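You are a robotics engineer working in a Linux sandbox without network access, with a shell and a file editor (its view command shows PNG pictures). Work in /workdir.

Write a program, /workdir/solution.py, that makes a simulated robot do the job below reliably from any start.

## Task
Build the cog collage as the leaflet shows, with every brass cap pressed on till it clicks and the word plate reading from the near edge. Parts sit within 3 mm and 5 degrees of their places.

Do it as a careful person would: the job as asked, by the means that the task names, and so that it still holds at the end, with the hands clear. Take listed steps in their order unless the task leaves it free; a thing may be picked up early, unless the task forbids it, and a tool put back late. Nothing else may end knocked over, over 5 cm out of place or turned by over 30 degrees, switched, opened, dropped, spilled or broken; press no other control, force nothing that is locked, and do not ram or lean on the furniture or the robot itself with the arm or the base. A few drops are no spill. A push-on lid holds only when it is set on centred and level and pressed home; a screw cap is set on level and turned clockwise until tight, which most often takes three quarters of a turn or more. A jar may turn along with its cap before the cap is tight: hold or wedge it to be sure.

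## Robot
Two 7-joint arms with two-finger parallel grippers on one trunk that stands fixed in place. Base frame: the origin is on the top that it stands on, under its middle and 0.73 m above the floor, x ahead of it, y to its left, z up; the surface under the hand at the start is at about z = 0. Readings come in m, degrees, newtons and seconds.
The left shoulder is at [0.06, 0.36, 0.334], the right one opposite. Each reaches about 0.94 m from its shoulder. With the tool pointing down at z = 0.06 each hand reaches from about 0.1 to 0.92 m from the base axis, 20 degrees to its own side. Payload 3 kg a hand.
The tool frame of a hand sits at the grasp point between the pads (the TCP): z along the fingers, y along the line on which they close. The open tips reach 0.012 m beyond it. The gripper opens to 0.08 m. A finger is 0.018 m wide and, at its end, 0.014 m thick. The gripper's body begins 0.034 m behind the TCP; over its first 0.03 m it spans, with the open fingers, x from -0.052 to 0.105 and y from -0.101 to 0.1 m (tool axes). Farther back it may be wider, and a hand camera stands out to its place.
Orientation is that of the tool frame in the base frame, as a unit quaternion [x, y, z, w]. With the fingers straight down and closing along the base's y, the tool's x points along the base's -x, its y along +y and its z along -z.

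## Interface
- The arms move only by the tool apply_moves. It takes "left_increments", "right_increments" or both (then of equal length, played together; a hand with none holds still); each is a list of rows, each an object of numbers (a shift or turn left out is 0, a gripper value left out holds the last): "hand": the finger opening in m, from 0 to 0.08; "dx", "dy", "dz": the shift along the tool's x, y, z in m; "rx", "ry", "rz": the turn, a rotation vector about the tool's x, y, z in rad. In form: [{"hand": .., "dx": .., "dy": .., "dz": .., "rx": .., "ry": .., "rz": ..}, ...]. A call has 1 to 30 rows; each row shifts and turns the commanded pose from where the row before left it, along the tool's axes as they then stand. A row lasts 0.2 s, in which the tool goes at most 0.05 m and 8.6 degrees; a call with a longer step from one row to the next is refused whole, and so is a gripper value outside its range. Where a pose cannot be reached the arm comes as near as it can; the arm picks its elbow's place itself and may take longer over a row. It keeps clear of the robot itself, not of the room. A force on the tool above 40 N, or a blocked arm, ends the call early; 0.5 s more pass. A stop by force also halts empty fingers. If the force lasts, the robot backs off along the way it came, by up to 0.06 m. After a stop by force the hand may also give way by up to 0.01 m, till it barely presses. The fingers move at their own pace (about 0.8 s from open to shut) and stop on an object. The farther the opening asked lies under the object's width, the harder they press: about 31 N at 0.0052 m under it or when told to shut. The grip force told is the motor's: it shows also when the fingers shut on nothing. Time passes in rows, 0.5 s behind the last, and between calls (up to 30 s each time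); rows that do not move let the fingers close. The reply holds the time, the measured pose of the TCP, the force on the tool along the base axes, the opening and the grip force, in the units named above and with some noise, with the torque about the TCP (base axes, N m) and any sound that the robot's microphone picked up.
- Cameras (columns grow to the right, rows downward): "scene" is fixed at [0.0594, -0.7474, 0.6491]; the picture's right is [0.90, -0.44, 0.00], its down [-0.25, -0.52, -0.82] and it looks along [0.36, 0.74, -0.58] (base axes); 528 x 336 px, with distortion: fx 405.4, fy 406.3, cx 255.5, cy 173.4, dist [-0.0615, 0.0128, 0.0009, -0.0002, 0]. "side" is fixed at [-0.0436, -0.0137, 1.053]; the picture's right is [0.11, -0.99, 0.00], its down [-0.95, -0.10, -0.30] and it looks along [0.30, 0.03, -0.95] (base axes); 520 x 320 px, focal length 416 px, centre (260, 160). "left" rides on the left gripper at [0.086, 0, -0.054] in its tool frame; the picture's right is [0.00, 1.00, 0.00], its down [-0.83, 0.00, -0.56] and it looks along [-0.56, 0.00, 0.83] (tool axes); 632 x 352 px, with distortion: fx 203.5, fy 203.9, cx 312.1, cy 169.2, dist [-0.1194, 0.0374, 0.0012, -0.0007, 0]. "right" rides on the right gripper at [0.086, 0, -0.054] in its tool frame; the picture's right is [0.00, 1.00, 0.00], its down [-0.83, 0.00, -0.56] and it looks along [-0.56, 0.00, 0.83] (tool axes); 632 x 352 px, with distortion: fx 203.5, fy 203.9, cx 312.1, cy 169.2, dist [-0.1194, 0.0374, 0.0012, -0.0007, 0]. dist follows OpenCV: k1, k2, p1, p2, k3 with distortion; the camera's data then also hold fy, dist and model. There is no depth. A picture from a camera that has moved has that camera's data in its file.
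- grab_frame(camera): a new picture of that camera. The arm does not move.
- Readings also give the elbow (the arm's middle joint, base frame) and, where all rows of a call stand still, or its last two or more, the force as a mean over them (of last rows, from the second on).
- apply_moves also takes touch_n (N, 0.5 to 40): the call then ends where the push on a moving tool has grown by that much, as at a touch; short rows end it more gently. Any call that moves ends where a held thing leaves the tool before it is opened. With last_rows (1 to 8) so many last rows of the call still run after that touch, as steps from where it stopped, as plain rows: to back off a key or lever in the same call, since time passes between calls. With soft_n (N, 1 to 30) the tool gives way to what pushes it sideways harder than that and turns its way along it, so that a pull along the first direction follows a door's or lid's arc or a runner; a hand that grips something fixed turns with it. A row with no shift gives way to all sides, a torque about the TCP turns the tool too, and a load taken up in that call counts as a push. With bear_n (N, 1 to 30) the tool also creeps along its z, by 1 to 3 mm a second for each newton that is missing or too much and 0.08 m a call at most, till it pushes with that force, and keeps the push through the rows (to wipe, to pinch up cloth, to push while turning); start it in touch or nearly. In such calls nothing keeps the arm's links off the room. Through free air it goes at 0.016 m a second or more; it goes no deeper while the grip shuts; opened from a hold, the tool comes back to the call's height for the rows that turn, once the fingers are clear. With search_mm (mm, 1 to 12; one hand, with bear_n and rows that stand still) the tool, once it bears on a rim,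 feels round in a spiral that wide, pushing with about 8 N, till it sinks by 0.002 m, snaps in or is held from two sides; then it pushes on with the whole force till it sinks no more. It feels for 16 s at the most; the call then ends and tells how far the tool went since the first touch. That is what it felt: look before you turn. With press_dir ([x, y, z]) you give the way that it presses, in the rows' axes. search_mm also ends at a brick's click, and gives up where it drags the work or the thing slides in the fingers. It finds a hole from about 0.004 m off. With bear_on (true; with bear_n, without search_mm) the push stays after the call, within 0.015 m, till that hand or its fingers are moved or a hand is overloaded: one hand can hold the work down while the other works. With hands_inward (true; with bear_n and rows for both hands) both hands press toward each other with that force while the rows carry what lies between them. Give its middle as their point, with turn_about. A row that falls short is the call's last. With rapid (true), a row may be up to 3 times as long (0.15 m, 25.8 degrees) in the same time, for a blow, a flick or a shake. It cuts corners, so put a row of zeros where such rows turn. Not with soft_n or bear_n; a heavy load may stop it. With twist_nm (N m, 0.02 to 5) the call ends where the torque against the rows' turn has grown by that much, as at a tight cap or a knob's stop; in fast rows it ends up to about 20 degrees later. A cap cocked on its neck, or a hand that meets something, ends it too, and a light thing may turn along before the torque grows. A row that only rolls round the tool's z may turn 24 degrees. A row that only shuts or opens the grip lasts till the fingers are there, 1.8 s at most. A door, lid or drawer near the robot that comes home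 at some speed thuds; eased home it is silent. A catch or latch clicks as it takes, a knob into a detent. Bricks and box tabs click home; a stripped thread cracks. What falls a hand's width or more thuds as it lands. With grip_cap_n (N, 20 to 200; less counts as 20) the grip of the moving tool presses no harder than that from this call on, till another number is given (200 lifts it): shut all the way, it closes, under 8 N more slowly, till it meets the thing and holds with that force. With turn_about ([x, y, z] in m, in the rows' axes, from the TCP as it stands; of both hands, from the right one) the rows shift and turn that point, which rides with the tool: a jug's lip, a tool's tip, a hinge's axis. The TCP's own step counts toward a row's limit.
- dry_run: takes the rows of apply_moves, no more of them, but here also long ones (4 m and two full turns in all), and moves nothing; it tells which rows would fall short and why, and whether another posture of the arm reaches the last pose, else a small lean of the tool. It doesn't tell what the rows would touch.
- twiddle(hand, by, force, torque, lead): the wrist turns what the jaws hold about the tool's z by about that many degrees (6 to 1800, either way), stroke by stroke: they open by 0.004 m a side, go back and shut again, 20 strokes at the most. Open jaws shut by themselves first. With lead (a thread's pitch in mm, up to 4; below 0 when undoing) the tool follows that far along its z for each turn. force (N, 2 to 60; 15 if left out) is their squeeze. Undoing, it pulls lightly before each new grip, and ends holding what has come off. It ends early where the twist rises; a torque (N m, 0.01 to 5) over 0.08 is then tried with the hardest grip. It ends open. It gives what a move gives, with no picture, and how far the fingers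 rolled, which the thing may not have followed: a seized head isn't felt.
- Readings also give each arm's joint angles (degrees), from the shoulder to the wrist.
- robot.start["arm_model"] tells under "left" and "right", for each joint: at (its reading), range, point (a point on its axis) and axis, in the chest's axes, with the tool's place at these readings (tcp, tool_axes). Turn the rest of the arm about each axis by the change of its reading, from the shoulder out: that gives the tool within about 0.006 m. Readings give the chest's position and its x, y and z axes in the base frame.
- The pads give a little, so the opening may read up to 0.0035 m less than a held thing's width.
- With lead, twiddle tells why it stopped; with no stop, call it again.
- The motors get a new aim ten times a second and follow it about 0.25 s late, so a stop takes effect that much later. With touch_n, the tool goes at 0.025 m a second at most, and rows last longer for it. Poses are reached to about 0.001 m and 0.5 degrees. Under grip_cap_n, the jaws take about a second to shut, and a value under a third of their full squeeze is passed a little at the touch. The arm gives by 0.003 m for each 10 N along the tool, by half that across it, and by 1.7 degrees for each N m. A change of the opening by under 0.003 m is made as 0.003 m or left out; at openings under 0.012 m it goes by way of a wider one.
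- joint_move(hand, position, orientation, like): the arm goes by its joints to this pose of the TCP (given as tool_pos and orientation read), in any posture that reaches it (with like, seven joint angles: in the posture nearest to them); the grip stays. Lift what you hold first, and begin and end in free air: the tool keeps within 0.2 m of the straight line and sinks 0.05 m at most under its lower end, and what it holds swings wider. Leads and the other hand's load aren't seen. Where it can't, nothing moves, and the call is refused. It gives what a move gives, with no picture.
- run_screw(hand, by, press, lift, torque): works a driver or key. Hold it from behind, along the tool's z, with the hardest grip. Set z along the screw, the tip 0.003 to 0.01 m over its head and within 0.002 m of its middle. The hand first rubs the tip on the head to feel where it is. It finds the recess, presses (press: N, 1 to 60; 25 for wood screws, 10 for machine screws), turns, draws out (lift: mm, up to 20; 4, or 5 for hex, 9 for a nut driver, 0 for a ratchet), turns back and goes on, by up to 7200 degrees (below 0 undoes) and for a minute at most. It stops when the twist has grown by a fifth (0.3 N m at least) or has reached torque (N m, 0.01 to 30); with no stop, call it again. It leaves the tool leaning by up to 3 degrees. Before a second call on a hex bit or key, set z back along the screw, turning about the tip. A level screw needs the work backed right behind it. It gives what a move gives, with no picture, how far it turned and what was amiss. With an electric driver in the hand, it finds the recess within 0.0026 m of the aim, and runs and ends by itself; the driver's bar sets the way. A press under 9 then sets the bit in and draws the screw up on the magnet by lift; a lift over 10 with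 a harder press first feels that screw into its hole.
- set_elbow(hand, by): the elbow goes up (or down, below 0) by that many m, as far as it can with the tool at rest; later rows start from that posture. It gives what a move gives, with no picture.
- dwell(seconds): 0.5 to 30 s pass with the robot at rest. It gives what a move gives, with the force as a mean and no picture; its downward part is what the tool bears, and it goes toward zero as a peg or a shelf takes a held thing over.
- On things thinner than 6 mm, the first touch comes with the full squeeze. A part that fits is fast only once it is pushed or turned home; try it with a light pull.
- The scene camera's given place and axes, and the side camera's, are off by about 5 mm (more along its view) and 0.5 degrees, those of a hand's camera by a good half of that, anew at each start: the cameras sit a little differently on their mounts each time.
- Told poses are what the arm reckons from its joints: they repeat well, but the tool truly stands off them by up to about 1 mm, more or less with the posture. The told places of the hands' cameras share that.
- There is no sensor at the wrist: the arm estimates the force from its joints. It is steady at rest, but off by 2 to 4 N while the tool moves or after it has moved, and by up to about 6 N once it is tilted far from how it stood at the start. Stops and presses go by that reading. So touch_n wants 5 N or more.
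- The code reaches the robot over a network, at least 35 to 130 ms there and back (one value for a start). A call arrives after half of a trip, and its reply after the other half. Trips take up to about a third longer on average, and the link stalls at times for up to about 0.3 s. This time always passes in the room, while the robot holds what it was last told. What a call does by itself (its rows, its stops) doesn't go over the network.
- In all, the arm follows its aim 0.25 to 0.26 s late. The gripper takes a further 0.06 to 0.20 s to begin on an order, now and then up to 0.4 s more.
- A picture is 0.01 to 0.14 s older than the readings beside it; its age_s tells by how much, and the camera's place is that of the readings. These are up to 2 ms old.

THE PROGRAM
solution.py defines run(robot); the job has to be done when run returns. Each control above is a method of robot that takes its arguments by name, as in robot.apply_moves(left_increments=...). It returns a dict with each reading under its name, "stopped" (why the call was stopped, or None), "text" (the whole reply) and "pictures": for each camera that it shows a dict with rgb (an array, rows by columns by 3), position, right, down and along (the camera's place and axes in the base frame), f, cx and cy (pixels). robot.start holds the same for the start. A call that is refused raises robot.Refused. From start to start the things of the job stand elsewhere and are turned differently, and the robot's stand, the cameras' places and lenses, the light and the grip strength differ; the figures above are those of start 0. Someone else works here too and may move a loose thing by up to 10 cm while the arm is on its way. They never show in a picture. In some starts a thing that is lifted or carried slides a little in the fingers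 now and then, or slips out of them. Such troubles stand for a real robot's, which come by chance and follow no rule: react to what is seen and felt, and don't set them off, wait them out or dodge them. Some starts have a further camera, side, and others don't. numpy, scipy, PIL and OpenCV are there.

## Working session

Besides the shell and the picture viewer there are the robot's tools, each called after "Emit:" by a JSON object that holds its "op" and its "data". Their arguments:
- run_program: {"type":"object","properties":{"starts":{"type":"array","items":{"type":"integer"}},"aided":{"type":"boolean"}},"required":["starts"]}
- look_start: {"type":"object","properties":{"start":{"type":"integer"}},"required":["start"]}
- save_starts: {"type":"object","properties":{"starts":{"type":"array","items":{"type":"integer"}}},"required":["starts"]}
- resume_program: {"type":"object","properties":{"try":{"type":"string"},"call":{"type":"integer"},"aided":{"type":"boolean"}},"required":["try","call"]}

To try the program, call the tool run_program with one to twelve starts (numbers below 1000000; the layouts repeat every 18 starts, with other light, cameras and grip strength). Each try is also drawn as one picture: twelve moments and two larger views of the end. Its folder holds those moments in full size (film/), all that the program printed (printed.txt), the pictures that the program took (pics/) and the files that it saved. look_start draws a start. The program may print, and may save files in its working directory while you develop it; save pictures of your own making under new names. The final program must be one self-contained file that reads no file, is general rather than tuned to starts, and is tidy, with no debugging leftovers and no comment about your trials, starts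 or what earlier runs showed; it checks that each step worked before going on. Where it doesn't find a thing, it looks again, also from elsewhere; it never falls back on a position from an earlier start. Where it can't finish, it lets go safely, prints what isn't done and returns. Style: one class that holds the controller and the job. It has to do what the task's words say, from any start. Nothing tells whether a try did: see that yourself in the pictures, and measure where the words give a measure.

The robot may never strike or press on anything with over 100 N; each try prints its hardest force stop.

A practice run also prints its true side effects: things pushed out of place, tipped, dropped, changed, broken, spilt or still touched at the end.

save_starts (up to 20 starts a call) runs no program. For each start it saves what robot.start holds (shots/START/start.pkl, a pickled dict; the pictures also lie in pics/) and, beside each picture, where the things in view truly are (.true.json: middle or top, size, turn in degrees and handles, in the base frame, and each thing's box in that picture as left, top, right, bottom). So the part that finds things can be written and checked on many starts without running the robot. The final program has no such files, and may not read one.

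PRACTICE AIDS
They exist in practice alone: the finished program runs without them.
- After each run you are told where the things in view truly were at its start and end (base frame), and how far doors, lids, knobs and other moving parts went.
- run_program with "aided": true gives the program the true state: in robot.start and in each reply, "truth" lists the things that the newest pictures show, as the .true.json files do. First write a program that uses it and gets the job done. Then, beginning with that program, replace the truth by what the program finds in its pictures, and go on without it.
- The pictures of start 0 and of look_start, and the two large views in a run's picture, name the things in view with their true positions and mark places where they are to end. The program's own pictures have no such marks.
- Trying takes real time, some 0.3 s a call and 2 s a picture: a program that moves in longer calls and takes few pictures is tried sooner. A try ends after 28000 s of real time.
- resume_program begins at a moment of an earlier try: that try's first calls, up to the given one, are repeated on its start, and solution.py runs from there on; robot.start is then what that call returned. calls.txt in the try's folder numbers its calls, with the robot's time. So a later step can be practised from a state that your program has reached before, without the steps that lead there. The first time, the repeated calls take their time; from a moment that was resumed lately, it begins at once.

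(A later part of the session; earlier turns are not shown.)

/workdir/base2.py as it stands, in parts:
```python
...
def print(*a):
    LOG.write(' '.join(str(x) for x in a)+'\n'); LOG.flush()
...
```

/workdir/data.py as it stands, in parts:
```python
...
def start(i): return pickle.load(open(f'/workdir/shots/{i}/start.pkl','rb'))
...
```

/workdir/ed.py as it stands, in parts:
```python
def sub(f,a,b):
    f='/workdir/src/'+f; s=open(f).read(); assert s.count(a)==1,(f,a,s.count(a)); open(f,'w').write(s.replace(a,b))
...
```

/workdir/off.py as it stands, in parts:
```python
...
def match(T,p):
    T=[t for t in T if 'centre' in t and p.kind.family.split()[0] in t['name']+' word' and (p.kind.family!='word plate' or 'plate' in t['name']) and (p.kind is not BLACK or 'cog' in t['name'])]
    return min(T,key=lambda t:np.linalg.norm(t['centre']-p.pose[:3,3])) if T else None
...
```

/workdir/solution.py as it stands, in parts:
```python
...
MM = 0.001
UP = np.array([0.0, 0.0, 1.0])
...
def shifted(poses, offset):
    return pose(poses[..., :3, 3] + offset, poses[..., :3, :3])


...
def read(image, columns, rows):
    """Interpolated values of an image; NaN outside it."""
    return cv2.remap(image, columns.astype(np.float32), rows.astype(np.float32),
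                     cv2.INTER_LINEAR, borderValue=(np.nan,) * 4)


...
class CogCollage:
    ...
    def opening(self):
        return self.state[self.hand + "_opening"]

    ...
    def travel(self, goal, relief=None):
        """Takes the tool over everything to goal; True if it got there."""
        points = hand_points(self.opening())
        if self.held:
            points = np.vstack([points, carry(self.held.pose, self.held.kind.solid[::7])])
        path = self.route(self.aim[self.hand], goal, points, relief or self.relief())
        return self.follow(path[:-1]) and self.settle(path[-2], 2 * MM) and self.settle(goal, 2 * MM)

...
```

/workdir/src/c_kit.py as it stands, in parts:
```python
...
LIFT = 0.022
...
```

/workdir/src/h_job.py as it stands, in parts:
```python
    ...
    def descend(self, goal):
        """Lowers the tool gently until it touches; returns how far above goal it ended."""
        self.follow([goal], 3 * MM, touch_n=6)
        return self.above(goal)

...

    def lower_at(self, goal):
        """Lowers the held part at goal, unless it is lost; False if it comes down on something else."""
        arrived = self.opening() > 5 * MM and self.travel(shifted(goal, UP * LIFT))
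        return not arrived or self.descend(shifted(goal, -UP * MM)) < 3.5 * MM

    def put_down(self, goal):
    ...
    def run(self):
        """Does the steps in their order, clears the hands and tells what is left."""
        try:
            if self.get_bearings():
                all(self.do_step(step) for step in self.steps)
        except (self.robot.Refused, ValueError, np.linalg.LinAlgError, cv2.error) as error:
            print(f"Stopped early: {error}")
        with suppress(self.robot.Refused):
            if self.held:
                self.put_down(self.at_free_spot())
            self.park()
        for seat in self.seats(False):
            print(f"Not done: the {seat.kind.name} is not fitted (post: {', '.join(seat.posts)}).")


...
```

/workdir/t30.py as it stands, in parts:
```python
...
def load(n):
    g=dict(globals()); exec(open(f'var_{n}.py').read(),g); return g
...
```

```bash
cd /workdir; for s in 40 47 54 55 56 57; do echo == $s; python rep2.py 022_start$s | grep -v ": spot[0-9.]*([^)]*) *$" | grep -v ": FIT *$" | grep -v ": FIT spot[0-9.]*([^)]*)$" | cut -c1-200; done; grep -B8 -A4 "its limit" runs/022_start47/log.txt runs/022_start55/log.txt | cut -d/ -f3- | cut -c1-260
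```

```text
== 40

82 black: shif
122 black: FIT spot0.83(e0,-1,0 t0) TURN4.066 id0.83/T0(e0,0,0 t0) spot0.83(e0,0,0 t0)
469 gold: take-F
497 teal: shif
537 teal: FIT spot0.84(e0,-0,-1 t0) TURN8.718 id0.85/T3(e1,0,-1 t0) spot0.85(e1,0,-1 t0)
613 gold: inspect-F LOOK
660 gold: FIT spot0.74(e-1,1,1 t0) TURN-5.54 id0.73/T4(e-1,1,1 t0) spot0.73(e-1,1,1 t0)
787 cap: shif take-F
897 cap: shif
1023 cap: shif
1106 cap: shif
1150 cap: SLIP fit_on-F
1183 cap: spotNone inspect-F LOOK
1261 plate: shif-N push
1296 plate: shif
29
== 47

468 teal: shif SLIP
506 teal: spot0.94(e1,0,0 t0) FIT id0.86/T4(e1,0,-1 t0) spot0.86(e1,0,-1 t0)
704 cap: FORCE FIT
749 cap: shif
826 cap: shif
944 plate: shif-N push
21
== 54

82 black: shif
439 teal: shif
819 cap: shif
20
== 55

135 black: shif
449 gold: FIT spot0.74(e-1,1,1 t0) TURN4.572 id0.75/T3(e-0,0,1 t0) spot0.75(e-0,0,1 t0) TURN5.331 id0.76/T3(e-0,0,1 t0) spot0.76(e-0,0,1 t0)
792 cap: shif
868 cap: shif
907 cap: FORCE FIT
995 plate: shif-N push
1030 plate: shif
1062 plate:
23
== 56

84 blue: FIT spot0.81(e-0,-2,-3 t0) TURN-6.41 id0.8/T6(e-1,-2,-3 t0) spot0.8(e-1,-2,-3 t0)
163 black: shif
200 black: FIT spot0.88(e0,-1,-0 t0) TURN18.05 id0.88/T0(e-0,-1,-0 t0) spot0.88(e-0,-1,-0 t0)
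436 short: FIT spotNone
497 gold: FIT spot0.73(e-0,-0,-0 t0) TURN3.667 id0.73/T4(e-1,0,-0 t0) spot0.73(e-1,0,-0 t0)
576 teal: shif
847 cap: shif
929 cap: shif
1047 plate: shif-N push
1082 plate: shif
23
== 57

407 teal: shif
737 cap: shif
812 cap: shif
888 cap: shif
967 plate: shif-N push
1002 plate: shif
23
log.txt-    #491 r 8 {'touch_n': 6} T(390.9 -435.8 25.2|120 0 0) o22.5 F [0.0, 0.1, 0.7] q3,4 [5.1, 161.5] t 790.1  
log.txt-    #492 r 1  T(390.9 -435.8 25.3|120 0 0) o14.0 F [0.0, 0.1, 0.9] q3,4 [5.1, 161.5] t 791.3  
log.txt-    #493 r 2  T(391.1 -436.0 47.0|120 0 0) o14.0 F [-0.6, -0.7, -1.3] q3,4 [16.2, 163.6] t 792.3  
log.txt-  < take True  7.3s
log.txt-  > fit_on seat:black T(340.3 -147.7 52.7|165 0 0)
log.txt-    #494 r 17  T(339.8 -147.8 86.5|165 -0 -0) o13.9 F [2.4, -1.1, -0.4] q3,4 [56.3, 164.2] t 796.4  
log.txt-    #495 r 1  T(340.4 -147.2 64.4|165 -0 0) o13.9 F [0.6, 0.9, 0.9] q3,4 [40.1, 161.9] t 797.2  
log.txt-    #496 r 5 {'touch_n': 6} T(340.1 -147.6 57.8|165 -0 0) o13.9 F [1.2, 1.9, -0.8] q3,4 [36.1, 161.2] t 798.8 touch 
log.txt:    #497 r 5 {'bear_n': 12} T(340.1 -148.3 52.0|165 -0 0) o13.9 F [-0.9, 0.5, -0.4] q3,4 [32.9, 160.5] t 800.0 STOP stopped in row 4 (right hand): the force on the tool passed its limit at 40 N (the readings are from after the stop); the commande ['hea
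log.txt-  < fit_on True  10.4s
log.txt-  #498 r 1  T(340.8 -147.9 52.9|165 -0 0) o20.0 F [0.4, 0.5, 0.5] q3,4 [33.3, 160.4] t 801.0  
log.txt-  #499 r 1  T(341.3 -148.0 75.3|165 -0 0) o20.0 F [0.3, 1.5, -2.0] q3,4 [47.9, 163.0] t 801.8  
log.txt-  > confirm seat:black T(340.3 -147.7 52.7|165 0 0)
--
log.txt-    #625 l 1  T(384.9 421.3 25.5|-120 -0 0) o14.1 F [0.7, -2.5, 1.0] q3,4 [5.1, 162.4] t 985.7  
log.txt-    #626 l 2  T(385.0 421.3 47.3|-120 0 -0) o14.1 F [1.4, 0.0, -0.4] q3,4 [16.3, 164.8] t 986.6  
log.txt-  < take True  7.3s
log.txt-  > fit_on seat:red T(308.2 107.7 71.7|-180 0 0)
log.txt-    #627 l 19  T(307.8 107.4 89.5|-180 0 -0) o14.1 F [0.3, -1.1, 1.0] q3,4 [64.1, 164.0] t 991.2  
log.txt-    #628 l 1  T(307.6 107.8 85.3|-180 0 -0) o14.1 F [0.3, -0.7, -0.1] q3,4 [59.6, 163.6] t 991.9  
log.txt-    #629 l 1  T(308.3 107.7 84.5|-180 0 -0) o14.1 F [-0.2, -3.4, 1.6] q3,4 [58.6, 163.4] t 992.7  
log.txt-    #630 l 5 {'touch_n': 6} T(308.8 107.6 77.1|-180 -0 0) o14.1 F [0.6, -0.6, 1.5] q3,4 [52.6, 162.4] t 994.2 touch 
log.txt:    #631 l 5 {'bear_n': 12} T(308.3 108.4 72.1|-180 -0 0) o14.1 F [1.4, -0.2, -1.6] q3,4 [48.7, 162.0] t 995.6 STOP stopped in row 5 (left hand): the force on the tool passed its limit at 40 N (the readings are from after the stop); the commanded ['hea
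log.txt-  < fit_on True  11.9s
log.txt-  #632 l 1  T(308.7 108.2 73.0|-180 -0 0) o20.1 F [2.1, -1.2, 1.7] q3,4 [49.3, 162.0] t 996.7  
log.txt-  #633 l 1  T(309.0 107.3 95.1|-180 -0 0) o20.1 F [0.4, -1.7, 0.0] q3,4 [71.8, 164.0] t 997.6  
log.txt-  > confirm seat:red T(308.2 107.7 71.7|-180 0 0)
```

```bash
cd /workdir && sed -n '469,497p' runs/022_start40/log.txt | cut -c1-190; sed -n '805,830p' runs/022_start40/log.txt | cut -c1-190; sed -n '470,530p' runs/022_start55/log.txt | grep -v "photo\|find_on\|identify" | cut -c1-170; sed -n '1058,1085p' runs/022_start55/log.txt | cut -c1-170
```

```text
> handle gold cogP(438.0 163.4 18.4|yaw0 tilt0) s0.91
  #309 l 6  T(388.3 60.9 111.2|-0 30 0) o80.1 F [1.7, 2.2, -1.2] q3,4 [14.9, 130.6] t 502.0  
  photo v76 
  #311 l 8  T(338.0 -10.5 137.2|-0 2 -0) o80.1 F [1.8, 0.8, 1.7] q3,4 [17.7, 143.6] t 504.5  
  photo v77 
  #313 l 8  T(388.5 -80.0 115.1|-0 30 0) o80.1 F [1.0, 3.0, 0.3] q3,4 [20.0, 111.0] t 506.9  
  #314 l 1  T(388.3 -79.8 111.2|0 30 0) o80.1 F [2.4, 4.2, 1.5] q3,4 [19.9, 111.1] t 507.7  
  photo v78 
  > inspect gold cogP(438.0 163.4 18.4|yaw0 tilt0) s0.91
    #317 l 9  T(440.9 163.7 86.1|15 -4 0) o80.1 F [0.6, -2.1, -1.5] q3,4 [0.3, 152.4] t 510.5  
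    #318 l 1  T(440.9 164.4 80.1|15 -4 0) o80.1 F [0.1, -1.6, 0.6] q3,4 [-0.1, 152.2] t 511.3  
    photo v79 
    #321 l 18  T(437.7 161.1 80.6|-105 -4 0) o80.1 F [1.0, -1.2, 1.6] q3,4 [33.7, 150.9] t 515.9  
    photo v80 
    > identify gold cogP(438.0 163.4 18.4|yaw0 tilt0) s0.91 [v79, v80]
    < identify gold cogP(438.9 162.9 18.4|yaw23 tilt0) s0.99 l0.99 e[0.99 0.99] TRUE gold err[-0.1 -0.1  0.4] tilt0 dyaw1 1.0s
  < inspect True  6.9s
  > plan_fitting gold cogP(438.9 162.9 18.4|yaw23 tilt0) s0.91 seat:gold 
  < plan_fitting [T(438.9 162.9 30.4|-112 0 -0) T(358.4 -93.9 52.6|-148 0 0)]  0.7s
  > take gold cogP(438.9 162.9 18.4|yaw23 tilt0) s0.91 T(438.9 162.9 30.4|-112 0 -0)
    #324 l 4  T(439.5 162.7 78.4|-111 0 -0) o80.1 F [2.3, 0.0, -0.2] q3,4 [29.3, 150.0] t 518.8  
    #325 l 1  T(438.4 162.9 75.8|-112 0 -0) o80.1 F [2.2, -0.9, -0.5] q3,4 [28.9, 150.0] t 519.6  
    photo v81 
    sees gold cog 0.03 TRUE gold err[ 27.9 -23.1   0.4] tilt0 dyaw1
    #327 l 1  T(438.8 162.9 98.3|-112 0 -0) o80.1 F [0.9, -2.1, 0.0] q3,4 [33.6, 150.9] t 520.6  
  < take False  3.2s
< handle True  18.6s
#328 l 22  T(399.2 619.3 319.6|35 0 0) o80.1 F [4.4, -2.6, 2.7] q3,4 [10.5, 141.7] t 525.7  
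> handle teal cogP(220.9 -221.1 18.4|yaw0 tilt0) s0.89
    > identify capP(543.0 -353.0 8.3|yaw99 tilt32) s0.97 [v129, v130, v131]
    < identify capP(541.9 -353.7 7.2|yaw-178 tilt90) s0.87 l0.23 e[0.82 0.83 0.95] TRUE brass err[0.9 0.3 0.2] tilt90 dyaw0 5.0s
  < inspect True  20.2s
  > plan_shifting capP(541.9 -353.7 7.2|yaw-178 tilt90) s0.97 
  < plan_shifting [T(538.5 -353.9 16.9|2 -29 0) T(398.5 -228.8 26.9|-60 52 0)]  10.5s
  > take capP(541.9 -353.7 7.2|yaw-178 tilt90) s0.97 T(538.5 -353.9 16.9|2 -29 0)
    #541 r 26  T(538.6 -353.9 62.5|2 -29 -0) o80.1 F [-1.5, 2.1, 1.5] q3,4 [22.7, 152.4] t 896.6  
    photo v132 
    sees cap 0.80 TRUE brass err[0.9 0.3 0.2] tilt90 dyaw0
    #543 r 1  T(538.7 -353.8 62.5|2 -29 -0) o22.7 F [-1.4, 2.2, 1.5] q3,4 [22.6, 152.3] t 898.2  
    #544 r 1 {'touch_n': 8} T(538.6 -353.4 38.7|2 -29 -0) o22.7 F [-3.4, 1.3, 4.2] q3,4 [21.5, 150.5] t 899.8  
    #545 r 8 {'touch_n': 6} T(539.2 -354.2 21.4|3 -29 0) o22.7 F [-2.2, 0.3, 1.9] q3,4 [-1.1, 149.7] t 902.0  ['right hand out of reach, approached as far as the arm can: row 8 (row 8: joint
    #546 r 1  T(538.6 -353.9 43.1|3 -29 0) o22.7 F [-2.9, -1.1, -0.1] q3,4 [-1.0, 151.6] t 902.8  
  < take False  6.5s
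< handle True  45.4s
> handle capP(395.1 -300.7 18.4|yaw0 tilt0) s0.96
  > inspect capP(395.1 -300.7 18.4|yaw0 tilt0) s0.96
    #548 r 8  T(412.1 -295.6 78.4|15 10 0) o22.7 F [-0.9, -0.7, -1.5] q3,4 [6.2, 156.9] t 905.2  
    #549 r 1  T(412.1 -295.6 78.4|15 10 0) o79.8 F [-0.9, -0.5, -1.5] q3,4 [6.2, 156.9] t 906.7  
    photo v133 
    #552 r 19  T(401.7 -306.1 79.8|135 -15 0) o79.8 F [-1.2, -0.7, -1.4] q3,4 [34.5, 158.6] t 911.5  
    photo v134 
    > identify capP(395.1 -300.7 18.4|yaw0 tilt0) s0.96 [v133, v134]
    < identify capP(394.3 -301.0 18.4|yaw0 tilt0) s0.82 l0.2 e[0.82 0.81] TRUE brass err[0.3 0.  0.4] tilt0 dyaw-0 3.3s
  < inspect True  9.4s
  > plan_fitting capP(394.3 -301.0 18.4|yaw0 tilt0) s0.96 seat:blue 
    #308 l 3  T(435.6 307.6 80.1|-92 0 0) o80.1 F [0.8, -1.6, 1.0] q3,4 [22.4, 159.3] t 492.0  
    #309 l 1  T(435.7 306.5 74.3|-92 0 0) o80.1 F [0.0, -0.9, 1.4] q3,4 [21.3, 159.0] t 492.8  
    sees gold cog 0.98 TRUE gold err[ 0.   0.  -0.6] tilt0 dyaw0
    #311 l 1  T(435.6 306.6 74.2|-92 0 0) o27.3 F [0.0, -1.0, 1.5] q3,4 [21.3, 159.0] t 494.1  
    #312 l 1 {'touch_n': 8} T(436.1 307.0 51.5|-92 0 0) o27.3 F [0.3, -1.5, 0.1] q3,4 [15.4, 157.6] t 495.5  
    #313 l 8 {'touch_n': 6} T(436.2 307.2 29.2|-92 0 0) o27.3 F [1.4, 0.0, 1.7] q3,4 [9.3, 156.1] t 497.7  
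    #314 l 1  T(435.9 307.2 28.9|-92 0 0) o18.9 F [1.7, -0.4, 1.8] q3,4 [9.2, 156.1] t 498.6  
    #315 l 2  T(435.9 307.3 51.1|-92 0 0) o18.9 F [0.1, -2.2, -2.6] q3,4 [15.5, 157.6] t 499.6  
  < take True  6.5s
  > fit_on seat:gold T(358.4 5.8 51.3|-122 0 0)
    #316 l 14  T(357.6 5.5 85.1|-122 0 0) o18.9 F [1.1, -1.2, 0.5] q3,4 [32.5, 143.3] t 503.1  
    #317 l 1  T(358.9 6.6 77.9|-122 0 0) o18.9 F [1.1, -0.2, 0.1] q3,4 [31.1, 143.0] t 503.8  
    #318 l 10 {'touch_n': 6} T(358.6 6.5 70.5|-122 0 0) o18.9 F [2.4, -0.8, 0.1] q3,4 [29.9, 142.7] t 505.2 touch 
    #319 l 5 {'bear_n': 8, 'search_mm': 4} T(358.4 4.6 50.3|-122 0 0) o18.9 F [0.3, 0.0, 0.9] q3,4 [26.4, 141.2] t 512.7 sank ['the left tool went since the first touch: 
  < fit_on True  26.0s
  #320 l 1  T(358.3 4.5 50.4|-122 0 0) o24.9 F [0.0, -1.5, 0.4] q3,4 [26.4, 141.2] t 513.6  
  #321 l 1  T(357.8 5.1 71.8|-122 0 0) o24.9 F [0.8, -2.8, -0.8] q3,4 [30.2, 142.4] t 514.4  
  > confirm seat:gold T(358.4 5.8 51.3|-122 0 0)
      #322 l 19  T(388.7 159.7 109.4|0 30 -0) o24.9 F [1.8, -0.6, -0.8] q3,4 [14.5, 139.7] t 518.9  
      #323 l 1  T(388.8 159.7 109.7|-0 30 -0) o79.5 F [1.4, -0.7, -1.0] q3,4 [14.5, 139.7] t 520.1  
      #325 l 8  T(338.2 89.9 136.9|-0 2 0) o79.5 F [2.4, -1.0, 0.6] q3,4 [24.0, 157.6] t 522.5  
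      #327 l 8  T(387.8 19.9 114.4|0 30 -0) o79.5 F [1.6, -2.2, 1.1] q3,4 [21.8, 125.8] t 524.9  
      #328 l 1  T(388.1 19.5 110.6|0 30 -0) o79.5 F [0.6, -2.4, 1.8] q3,4 [21.7, 125.8] t 525.7  
      > spot_fallen gold cog [v79, v80, v81]
      < spot_fallen gold cogP(358.4 5.7 40.6|yaw146 tilt3) s0.74 l0.74 e[0.85 0.8  0.72] TRUE gold err[-0.6  0.7  0.6] tilt0 dyaw1 2.7s
    > straighten seat:gold T(358.4 5.8 51.3|-122 0 0) 4.5727
      #331 l 19  T(358.0 5.3 96.6|-122 0 -0) o79.5 F [0.9, -2.0, -0.6] q3,4 [34.4, 143.8] t 532.0  
      #332 l 1  T(358.3 5.4 96.4|-122 -0 0) o27.6 F [2.0, -1.1, -1.0] q3,4 [34.8, 143.6] t 533.2  
      #333 l 1 {'touch_n': 8} T(358.5 4.7 72.8|-122 -0 0) o27.6 F [-1.0, -1.4, 1.0] q3,4 [30.7, 142.6] t 534.7  
      #334 l 1  T(358.9 6.1 73.0|-122 -0 0) o27.6 F [-0.2, -1.7, 3.0] q3,4 [30.7, 142.7] t 535.4  
      #335 l 8 {'touch_n': 6} T(358.5 5.7 51.8|-122 -0 0) o27.6 F [1.5, -1.8, 1.2] q3,4 [26.9, 141.7] t 537.6  
      #336 l 1  T(358.5 5.7 51.9|-122 -0 0) o18.6 F [1.5, -1.9, 1.4] q3,4 [26.9, 141.7] t 538.7  
      #337 l 1  T(358.5 5.8 51.8|-126 0 0) o18.6 F [0.4, -1.1, 1.0] q3,4 [27.6, 141.6] t 539.5  
      #338 l 1  T(358.5 5.8 51.8|-127 0 0) o24.6 F [0.2, -2.0, 0.9] q3,4 [27.7, 141.6] t 540.5  
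      #339 l 1  T(359.0 6.6 73.7|-127 -0 0) o24.6 F [2.2, -0.7, -1.0] q3,4 [31.7, 142.8] t 541.2  
    < straighten T(358.4 5.8 51.3|-127 0 0)  11.7s
      #340 l 20  T(388.6 159.2 110.3|-0 30 0) o24.6 F [0.4, -1.3, -0.5] q3,4 [15.3, 140.2] t 545.9  
      #341 l 1  T(388.4 159.6 110.1|-0 30 0) o79.8 F [-0.3, -1.5, -1.3] q3,4 [15.2, 140.2] t 547.3  
      #343 l 8  T(337.9 89.5 136.6|-0 2 0) o79.8 F [0.9, -2.1, -0.5] q3,4 [24.6, 157.5] t 549.7  
      #345 l 8  T(388.2 20.5 113.6|0 30 -0) o79.8 F [-0.2, -1.9, 0.8] q3,4 [22.4, 125.5] t 552.1  
      #346 l 1  T(387.8 19.3 109.9|-0 30 0) o79.8 F [-0.2, -1.4, -0.2] q3,4 [22.3, 125.8] t 552.8  
      > spot_fallen gold cog [v82, v83, v84]
      < spot_fallen gold cogP(357.6 6.0 40.9|yaw147 tilt3) s0.75 l0.75 e[0.88 0.79 0.72] TRUE gold err[-0.4  0.   0.9] tilt0 dyaw0 2.0s
    > straighten seat:gold T(358.4 5.8 51.3|-127 0 0) 5.3310
      #349 l 20  T(358.6 5.6 97.2|-127 0 0) o79.8 F [0.1, -2.6, -1.5] q3,4 [36.0, 143.6] t 559.5  
      #350 l 1  T(358.5 5.6 97.0|-127 0 0) o27.6 F [0.6, -1.3, -0.9] q3,4 [35.9, 143.6] t 560.9  
    #715 l 1  T(395.2 295.0 26.3|60 0 0) o27.0 F [-0.4, -1.8, 1.3] q3,4 [-5.1, 161.4] t 1156.7  
    #716 l 1  T(395.3 294.9 47.9|60 0 0) o27.0 F [0.8, -2.7, 1.0] q3,4 [-15.7, 163.4] t 1157.4  
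  < put_down None  8.5s
< handle True  47.9s
> handle word plateP(395.1 294.3 14.9|yaw-120 tilt0) s1.0
  > inspect word plateP(395.1 294.3 14.9|yaw-120 tilt0) s1.0
    #718 l 5  T(408.4 306.8 74.4|45 10 0) o27.0 F [0.0, -2.2, -0.1] q3,4 [-18.7, 159.1] t 1159.2  
    #719 l 1  T(408.0 306.6 74.1|45 10 0) o79.8 F [0.8, -2.2, -0.5] q3,4 [-18.7, 159.1] t 1160.6  
    photo v157 
    #722 l 29  T(392.1 293.0 76.8|-150 -4 0) o79.8 F [1.4, -0.3, -1.1] q3,4 [3.9, 164.3] t 1167.3  
    photo v158 
    > identify word plateP(395.1 294.3 14.9|yaw-120 tilt0) s1.0 [v157, v158]
    < identify word plateP(394.8 294.4 14.9|yaw-120 tilt0) s0.8 l0.27 e[0.82 0.77] TRUE black err[-0.2  0.4 -1.1] tilt0 dyaw0 10.0s
  < inspect True  16.6s
  > plan_fitting word plateP(394.8 294.4 14.9|yaw-120 tilt0) s1.0 seat:left pin 
  < plan_fitting None  0.2s
< handle True  18.0s
#724 l 27  T(400.0 619.3 320.5|35 -0 -0) o79.8 F [0.0, -1.6, 0.8] q3,4 [-4.2, 142.0] t 1182.5  
> handle word plateP(394.8 294.4 14.9|yaw-120 tilt0) s1.0
  #725 r 25  T(387.0 20.8 120.4|0 30 0) o20.1 F [0.1, -0.2, 1.7] q3,4 [41.1, 120.6] t 1188.2  
  #726 r 1  T(387.5 19.9 109.8|0 30 0) o20.1 F [1.0, -1.4, 2.3] q3,4 [40.4, 120.7] t 1189.0  
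  #727 r 1  T(387.6 19.8 110.5|0 30 0) o79.8 F [1.0, -1.9, 1.2] q3,4 [40.4, 120.8] t 1190.4  
  photo v159 
  #729 r 7  T(338.6 90.0 137.0|0 2 -0) o79.8 F [0.9, -0.3, 2.3] q3,4 [36.0, 130.5] t 1192.5  
  photo v160 
  #731 r 7  T(388.4 159.9 115.6|0 30 -0) o79.8 F [-0.5, -1.8, -0.6] q3,4 [39.5, 96.1] t 1194.9  
  #732 r 1  T(388.2 159.7 110.4|-0 30 -0) o79.8 F [-0.4, -1.3, 1.5] q3,4 [39.3, 96.4] t 1195.7  
  photo v161 
```

```bash
cd /workdir && cat > t31.py <<'E'
import pickle,glob,numpy as np
per=dict(brown=60,black=72,blue=30,gold=360/14,teal=90,red=180)
for f in sorted(glob.glob('runs/02[012]_*/dump.pkl')):
    S=pickle.load(open(f,'rb'))['shots']
    out=[]
    for c,p in per.items():
        hist=[(sum(s['done']),t['yaw']) for s in S for t in s['truth'] or [] if t['name']==c+' cog' and 'centre' in t and t['centre'][2]>0.027]
        k={'blue':0,'black':1,'brown':2,'gold':6,'teal':7,'red':8}[c]
        ys=[t['yaw'] for s in S if s['done'][k] for t in s['truth'] or [] if t['name']==c+' cog' and 'centre' in t]
        e=[(y+90+p/2)%p-p/2 for y in ys]
        out.append('%s %+.0f>%+.0f'%(c,e[0],e[-1]) if e else c+' -')
    print(f.split('/')[1],'  '.join(out))
E
python t31.py
```

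```text
020_start41 brown -2>-2  black +0>+0  blue -1>-1  gold +0>+0  teal +0>+0  red +0>+0
020_start47 brown +0>+0  black +1>+1  blue +0>+0  gold +1>+1  teal -4>-4  red -1>-1
020_start48 brown +0>+0  black +0>+0  blue +0>+0  gold -1>+0  teal +0>+0  red +1>+1
020_start49 brown +0>+0  black +0>+0  blue -1>-1  gold +0>+0  teal +0>+0  red +0>+0
020_start50 brown +3>+3  black +3>+3  blue +0>+0  gold -0>-0  teal +1>+1  red -1>-1
020_start53 brown +0>+0  black +0>+0  blue -1>-2  gold +0>+0  teal +0>+0  red +0>+0
021_start38 brown +0>+0  black +0>+0  blue +0>-1  gold +0>-1  teal +0>-1  red +0>+0
021_start40 brown -1>+2  black +0>-15  blue -2>+2  gold -  teal -  red -
021_start42 brown +0>+0  black +0>+0  blue -1>-1  gold +1>-0  teal -3>-3  red +0>+0
021_start47 brown +2>+13  black +0>+13  blue +0>+13  gold +1>-12  teal +1>+14  red +0>+13
022_start40 brown +0>+0  black +0>+0  blue -1>-1  gold -0>-0  teal +0>+0  red +0>+0
022_start47 brown +0>+0  black +3>+2  blue +0>+0  gold -1>-1  teal +1>+0  red +0>+0
022_start54 brown +0>+0  black +0>+0  blue +0>+0  gold +2>+2  teal +0>+0  red +0>+0
022_start55 brown +0>+0  black -3>-3  blue -2>-2  gold -2>-1  teal +0>+0  red -1>-1
022_start56 brown -1>-1  black +1>+1  blue +0>+0  gold +0>+0  teal +1>+0  red +1>+1
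022_start57 brown +0>+0  black +0>+0  blue -3>-3  gold -0>-0  teal +0>+0  red +0>+0
```

```bash
cd /workdir && python - <<'E'
import sys; sys.path.insert(0,'/workdir')
from ed import *
sub('h_job.py',"""        except (self.robot.Refused, ValueError, np.linalg.LinAlgError, cv2.error) as error:
""","""        except Exception as error:  # Whatever went wrong, the hands are still to be cleared.
""")
sub('h_job.py','''    def lower_at(self, goal):
        """Lowers the held part at goal, unless it is lost; False if it comes down on something else."""
        arrived = self.opening() > 5 * MM and self.travel(shifted(goal, UP * LIFT))
        return not arrived or self.descend(shifted(goal, -UP * MM)) < 3.5 * MM
''','''    def lower_at(self, goal):
        """Lowers the held part at goal, unless it is lost; False if it comes down on something else."""
        arrived = self.opening() > 5 * MM and self.travel(shifted(goal, UP * LIFT))
        return not arrived or self.descend(shifted(goal, -UP * MM)) < 3.5 * MM
''')
E
tail -c 300 src/c_kit.py | cat -A | tail -4; ./mk.sh final && python lint.py; awk 'length>120' solution.py; grep -n -B3 -A3 "^def flatten" solution.py; grep -n -B6 "the controller$" solution.py; cat mk.sh; cp -r src /tmp/src_022
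```

```text
        value += (0.3 * hole - 0.15 if end in kind.holes else -0.2 * hole) * in_view$
    return value$
$
$
1469 solution.py
no doc unit 2; no doc wrap 2; no doc shifted 2; no doc grid 2; no doc run 4; no doc __init__ 20; no doc opening 2; no doc seats 2; no doc grip 2; no doc on_board 2; no doc above 2; no doc nearer_hand 2; 
1470 lines 118
367-        depth = kind.radius - np.linalg.norm(local, axis=-1)
368-    inside, outside = (depth > MM) & (depth < 9 * MM), (depth < -4 * MM) & (depth > -9 * MM)
369-    return np.float32(inside / inside.sum() - outside / outside.sum())
370:def flatten(crop, poses, points):
371-    """Where points of a part at these poses lie in a close-up."""
372-    points = carry(crop.inverse @ poses, points)
373-    return points[..., :2] * crop.distance / np.maximum(points[..., 2:], MM)
416-        value += (0.3 * hole - 0.15 if end in kind.holes else -0.2 * hole) * in_view
417-    return value
418-
419-
420-
421-
422:# -------------------------------------------------------------------- the controller
#!/bin/sh
cd /workdir
if [ "$1" = final ]; then cat src/[a-y]_*.py > solution.py; else cat src/[a-z]_*.py > solution.py; fi
python -c "import ast;ast.parse(open('solution.py').read())" && wc -l solution.py
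```

```bash
cd /workdir && python - <<'E'
import sys; sys.path.insert(0,'/workdir')
from ed import *
sub('c_kit.py',"outside / outside.sum())\ndef flatten","outside / outside.sum())\n\n\ndef flatten")
s=open('src/c_kit.py').read().rstrip('\n')+'\n'; open('src/c_kit.py','w').write(s)
E
./mk.sh final; python - <<'E'
import re
s=open('/workdir/solution.py').read()
print('4+ blank', [s[:m.start()].count('\n') for m in re.finditer(r'\n\n\n\n',s)])
L=s.split('\n')
for i,l in enumerate(L):
    if re.match(r'(def|class) ',l) and not (L[i-1]=='' or L[i-1].startswith('#')): print('no blank',i+1,l)
    if re.match(r'    def ',l) and L[i-1]!='': print('no blank',i+1,l)
    if l!=l.rstrip(): print('trailing',i+1)
E
python -m pyflakes solution.py 2>&1 | head; python -m pycodestyle --max-line-length=120 solution.py 2>&1 | head -5; md5sum solution.py
```

```text
1469 solution.py
4+ blank []
python3.13: No module named pyflakes
python3.13: No module named pycodestyle
cc183a35d49faa7606fbbee7f4eb3bed  solution.py
```

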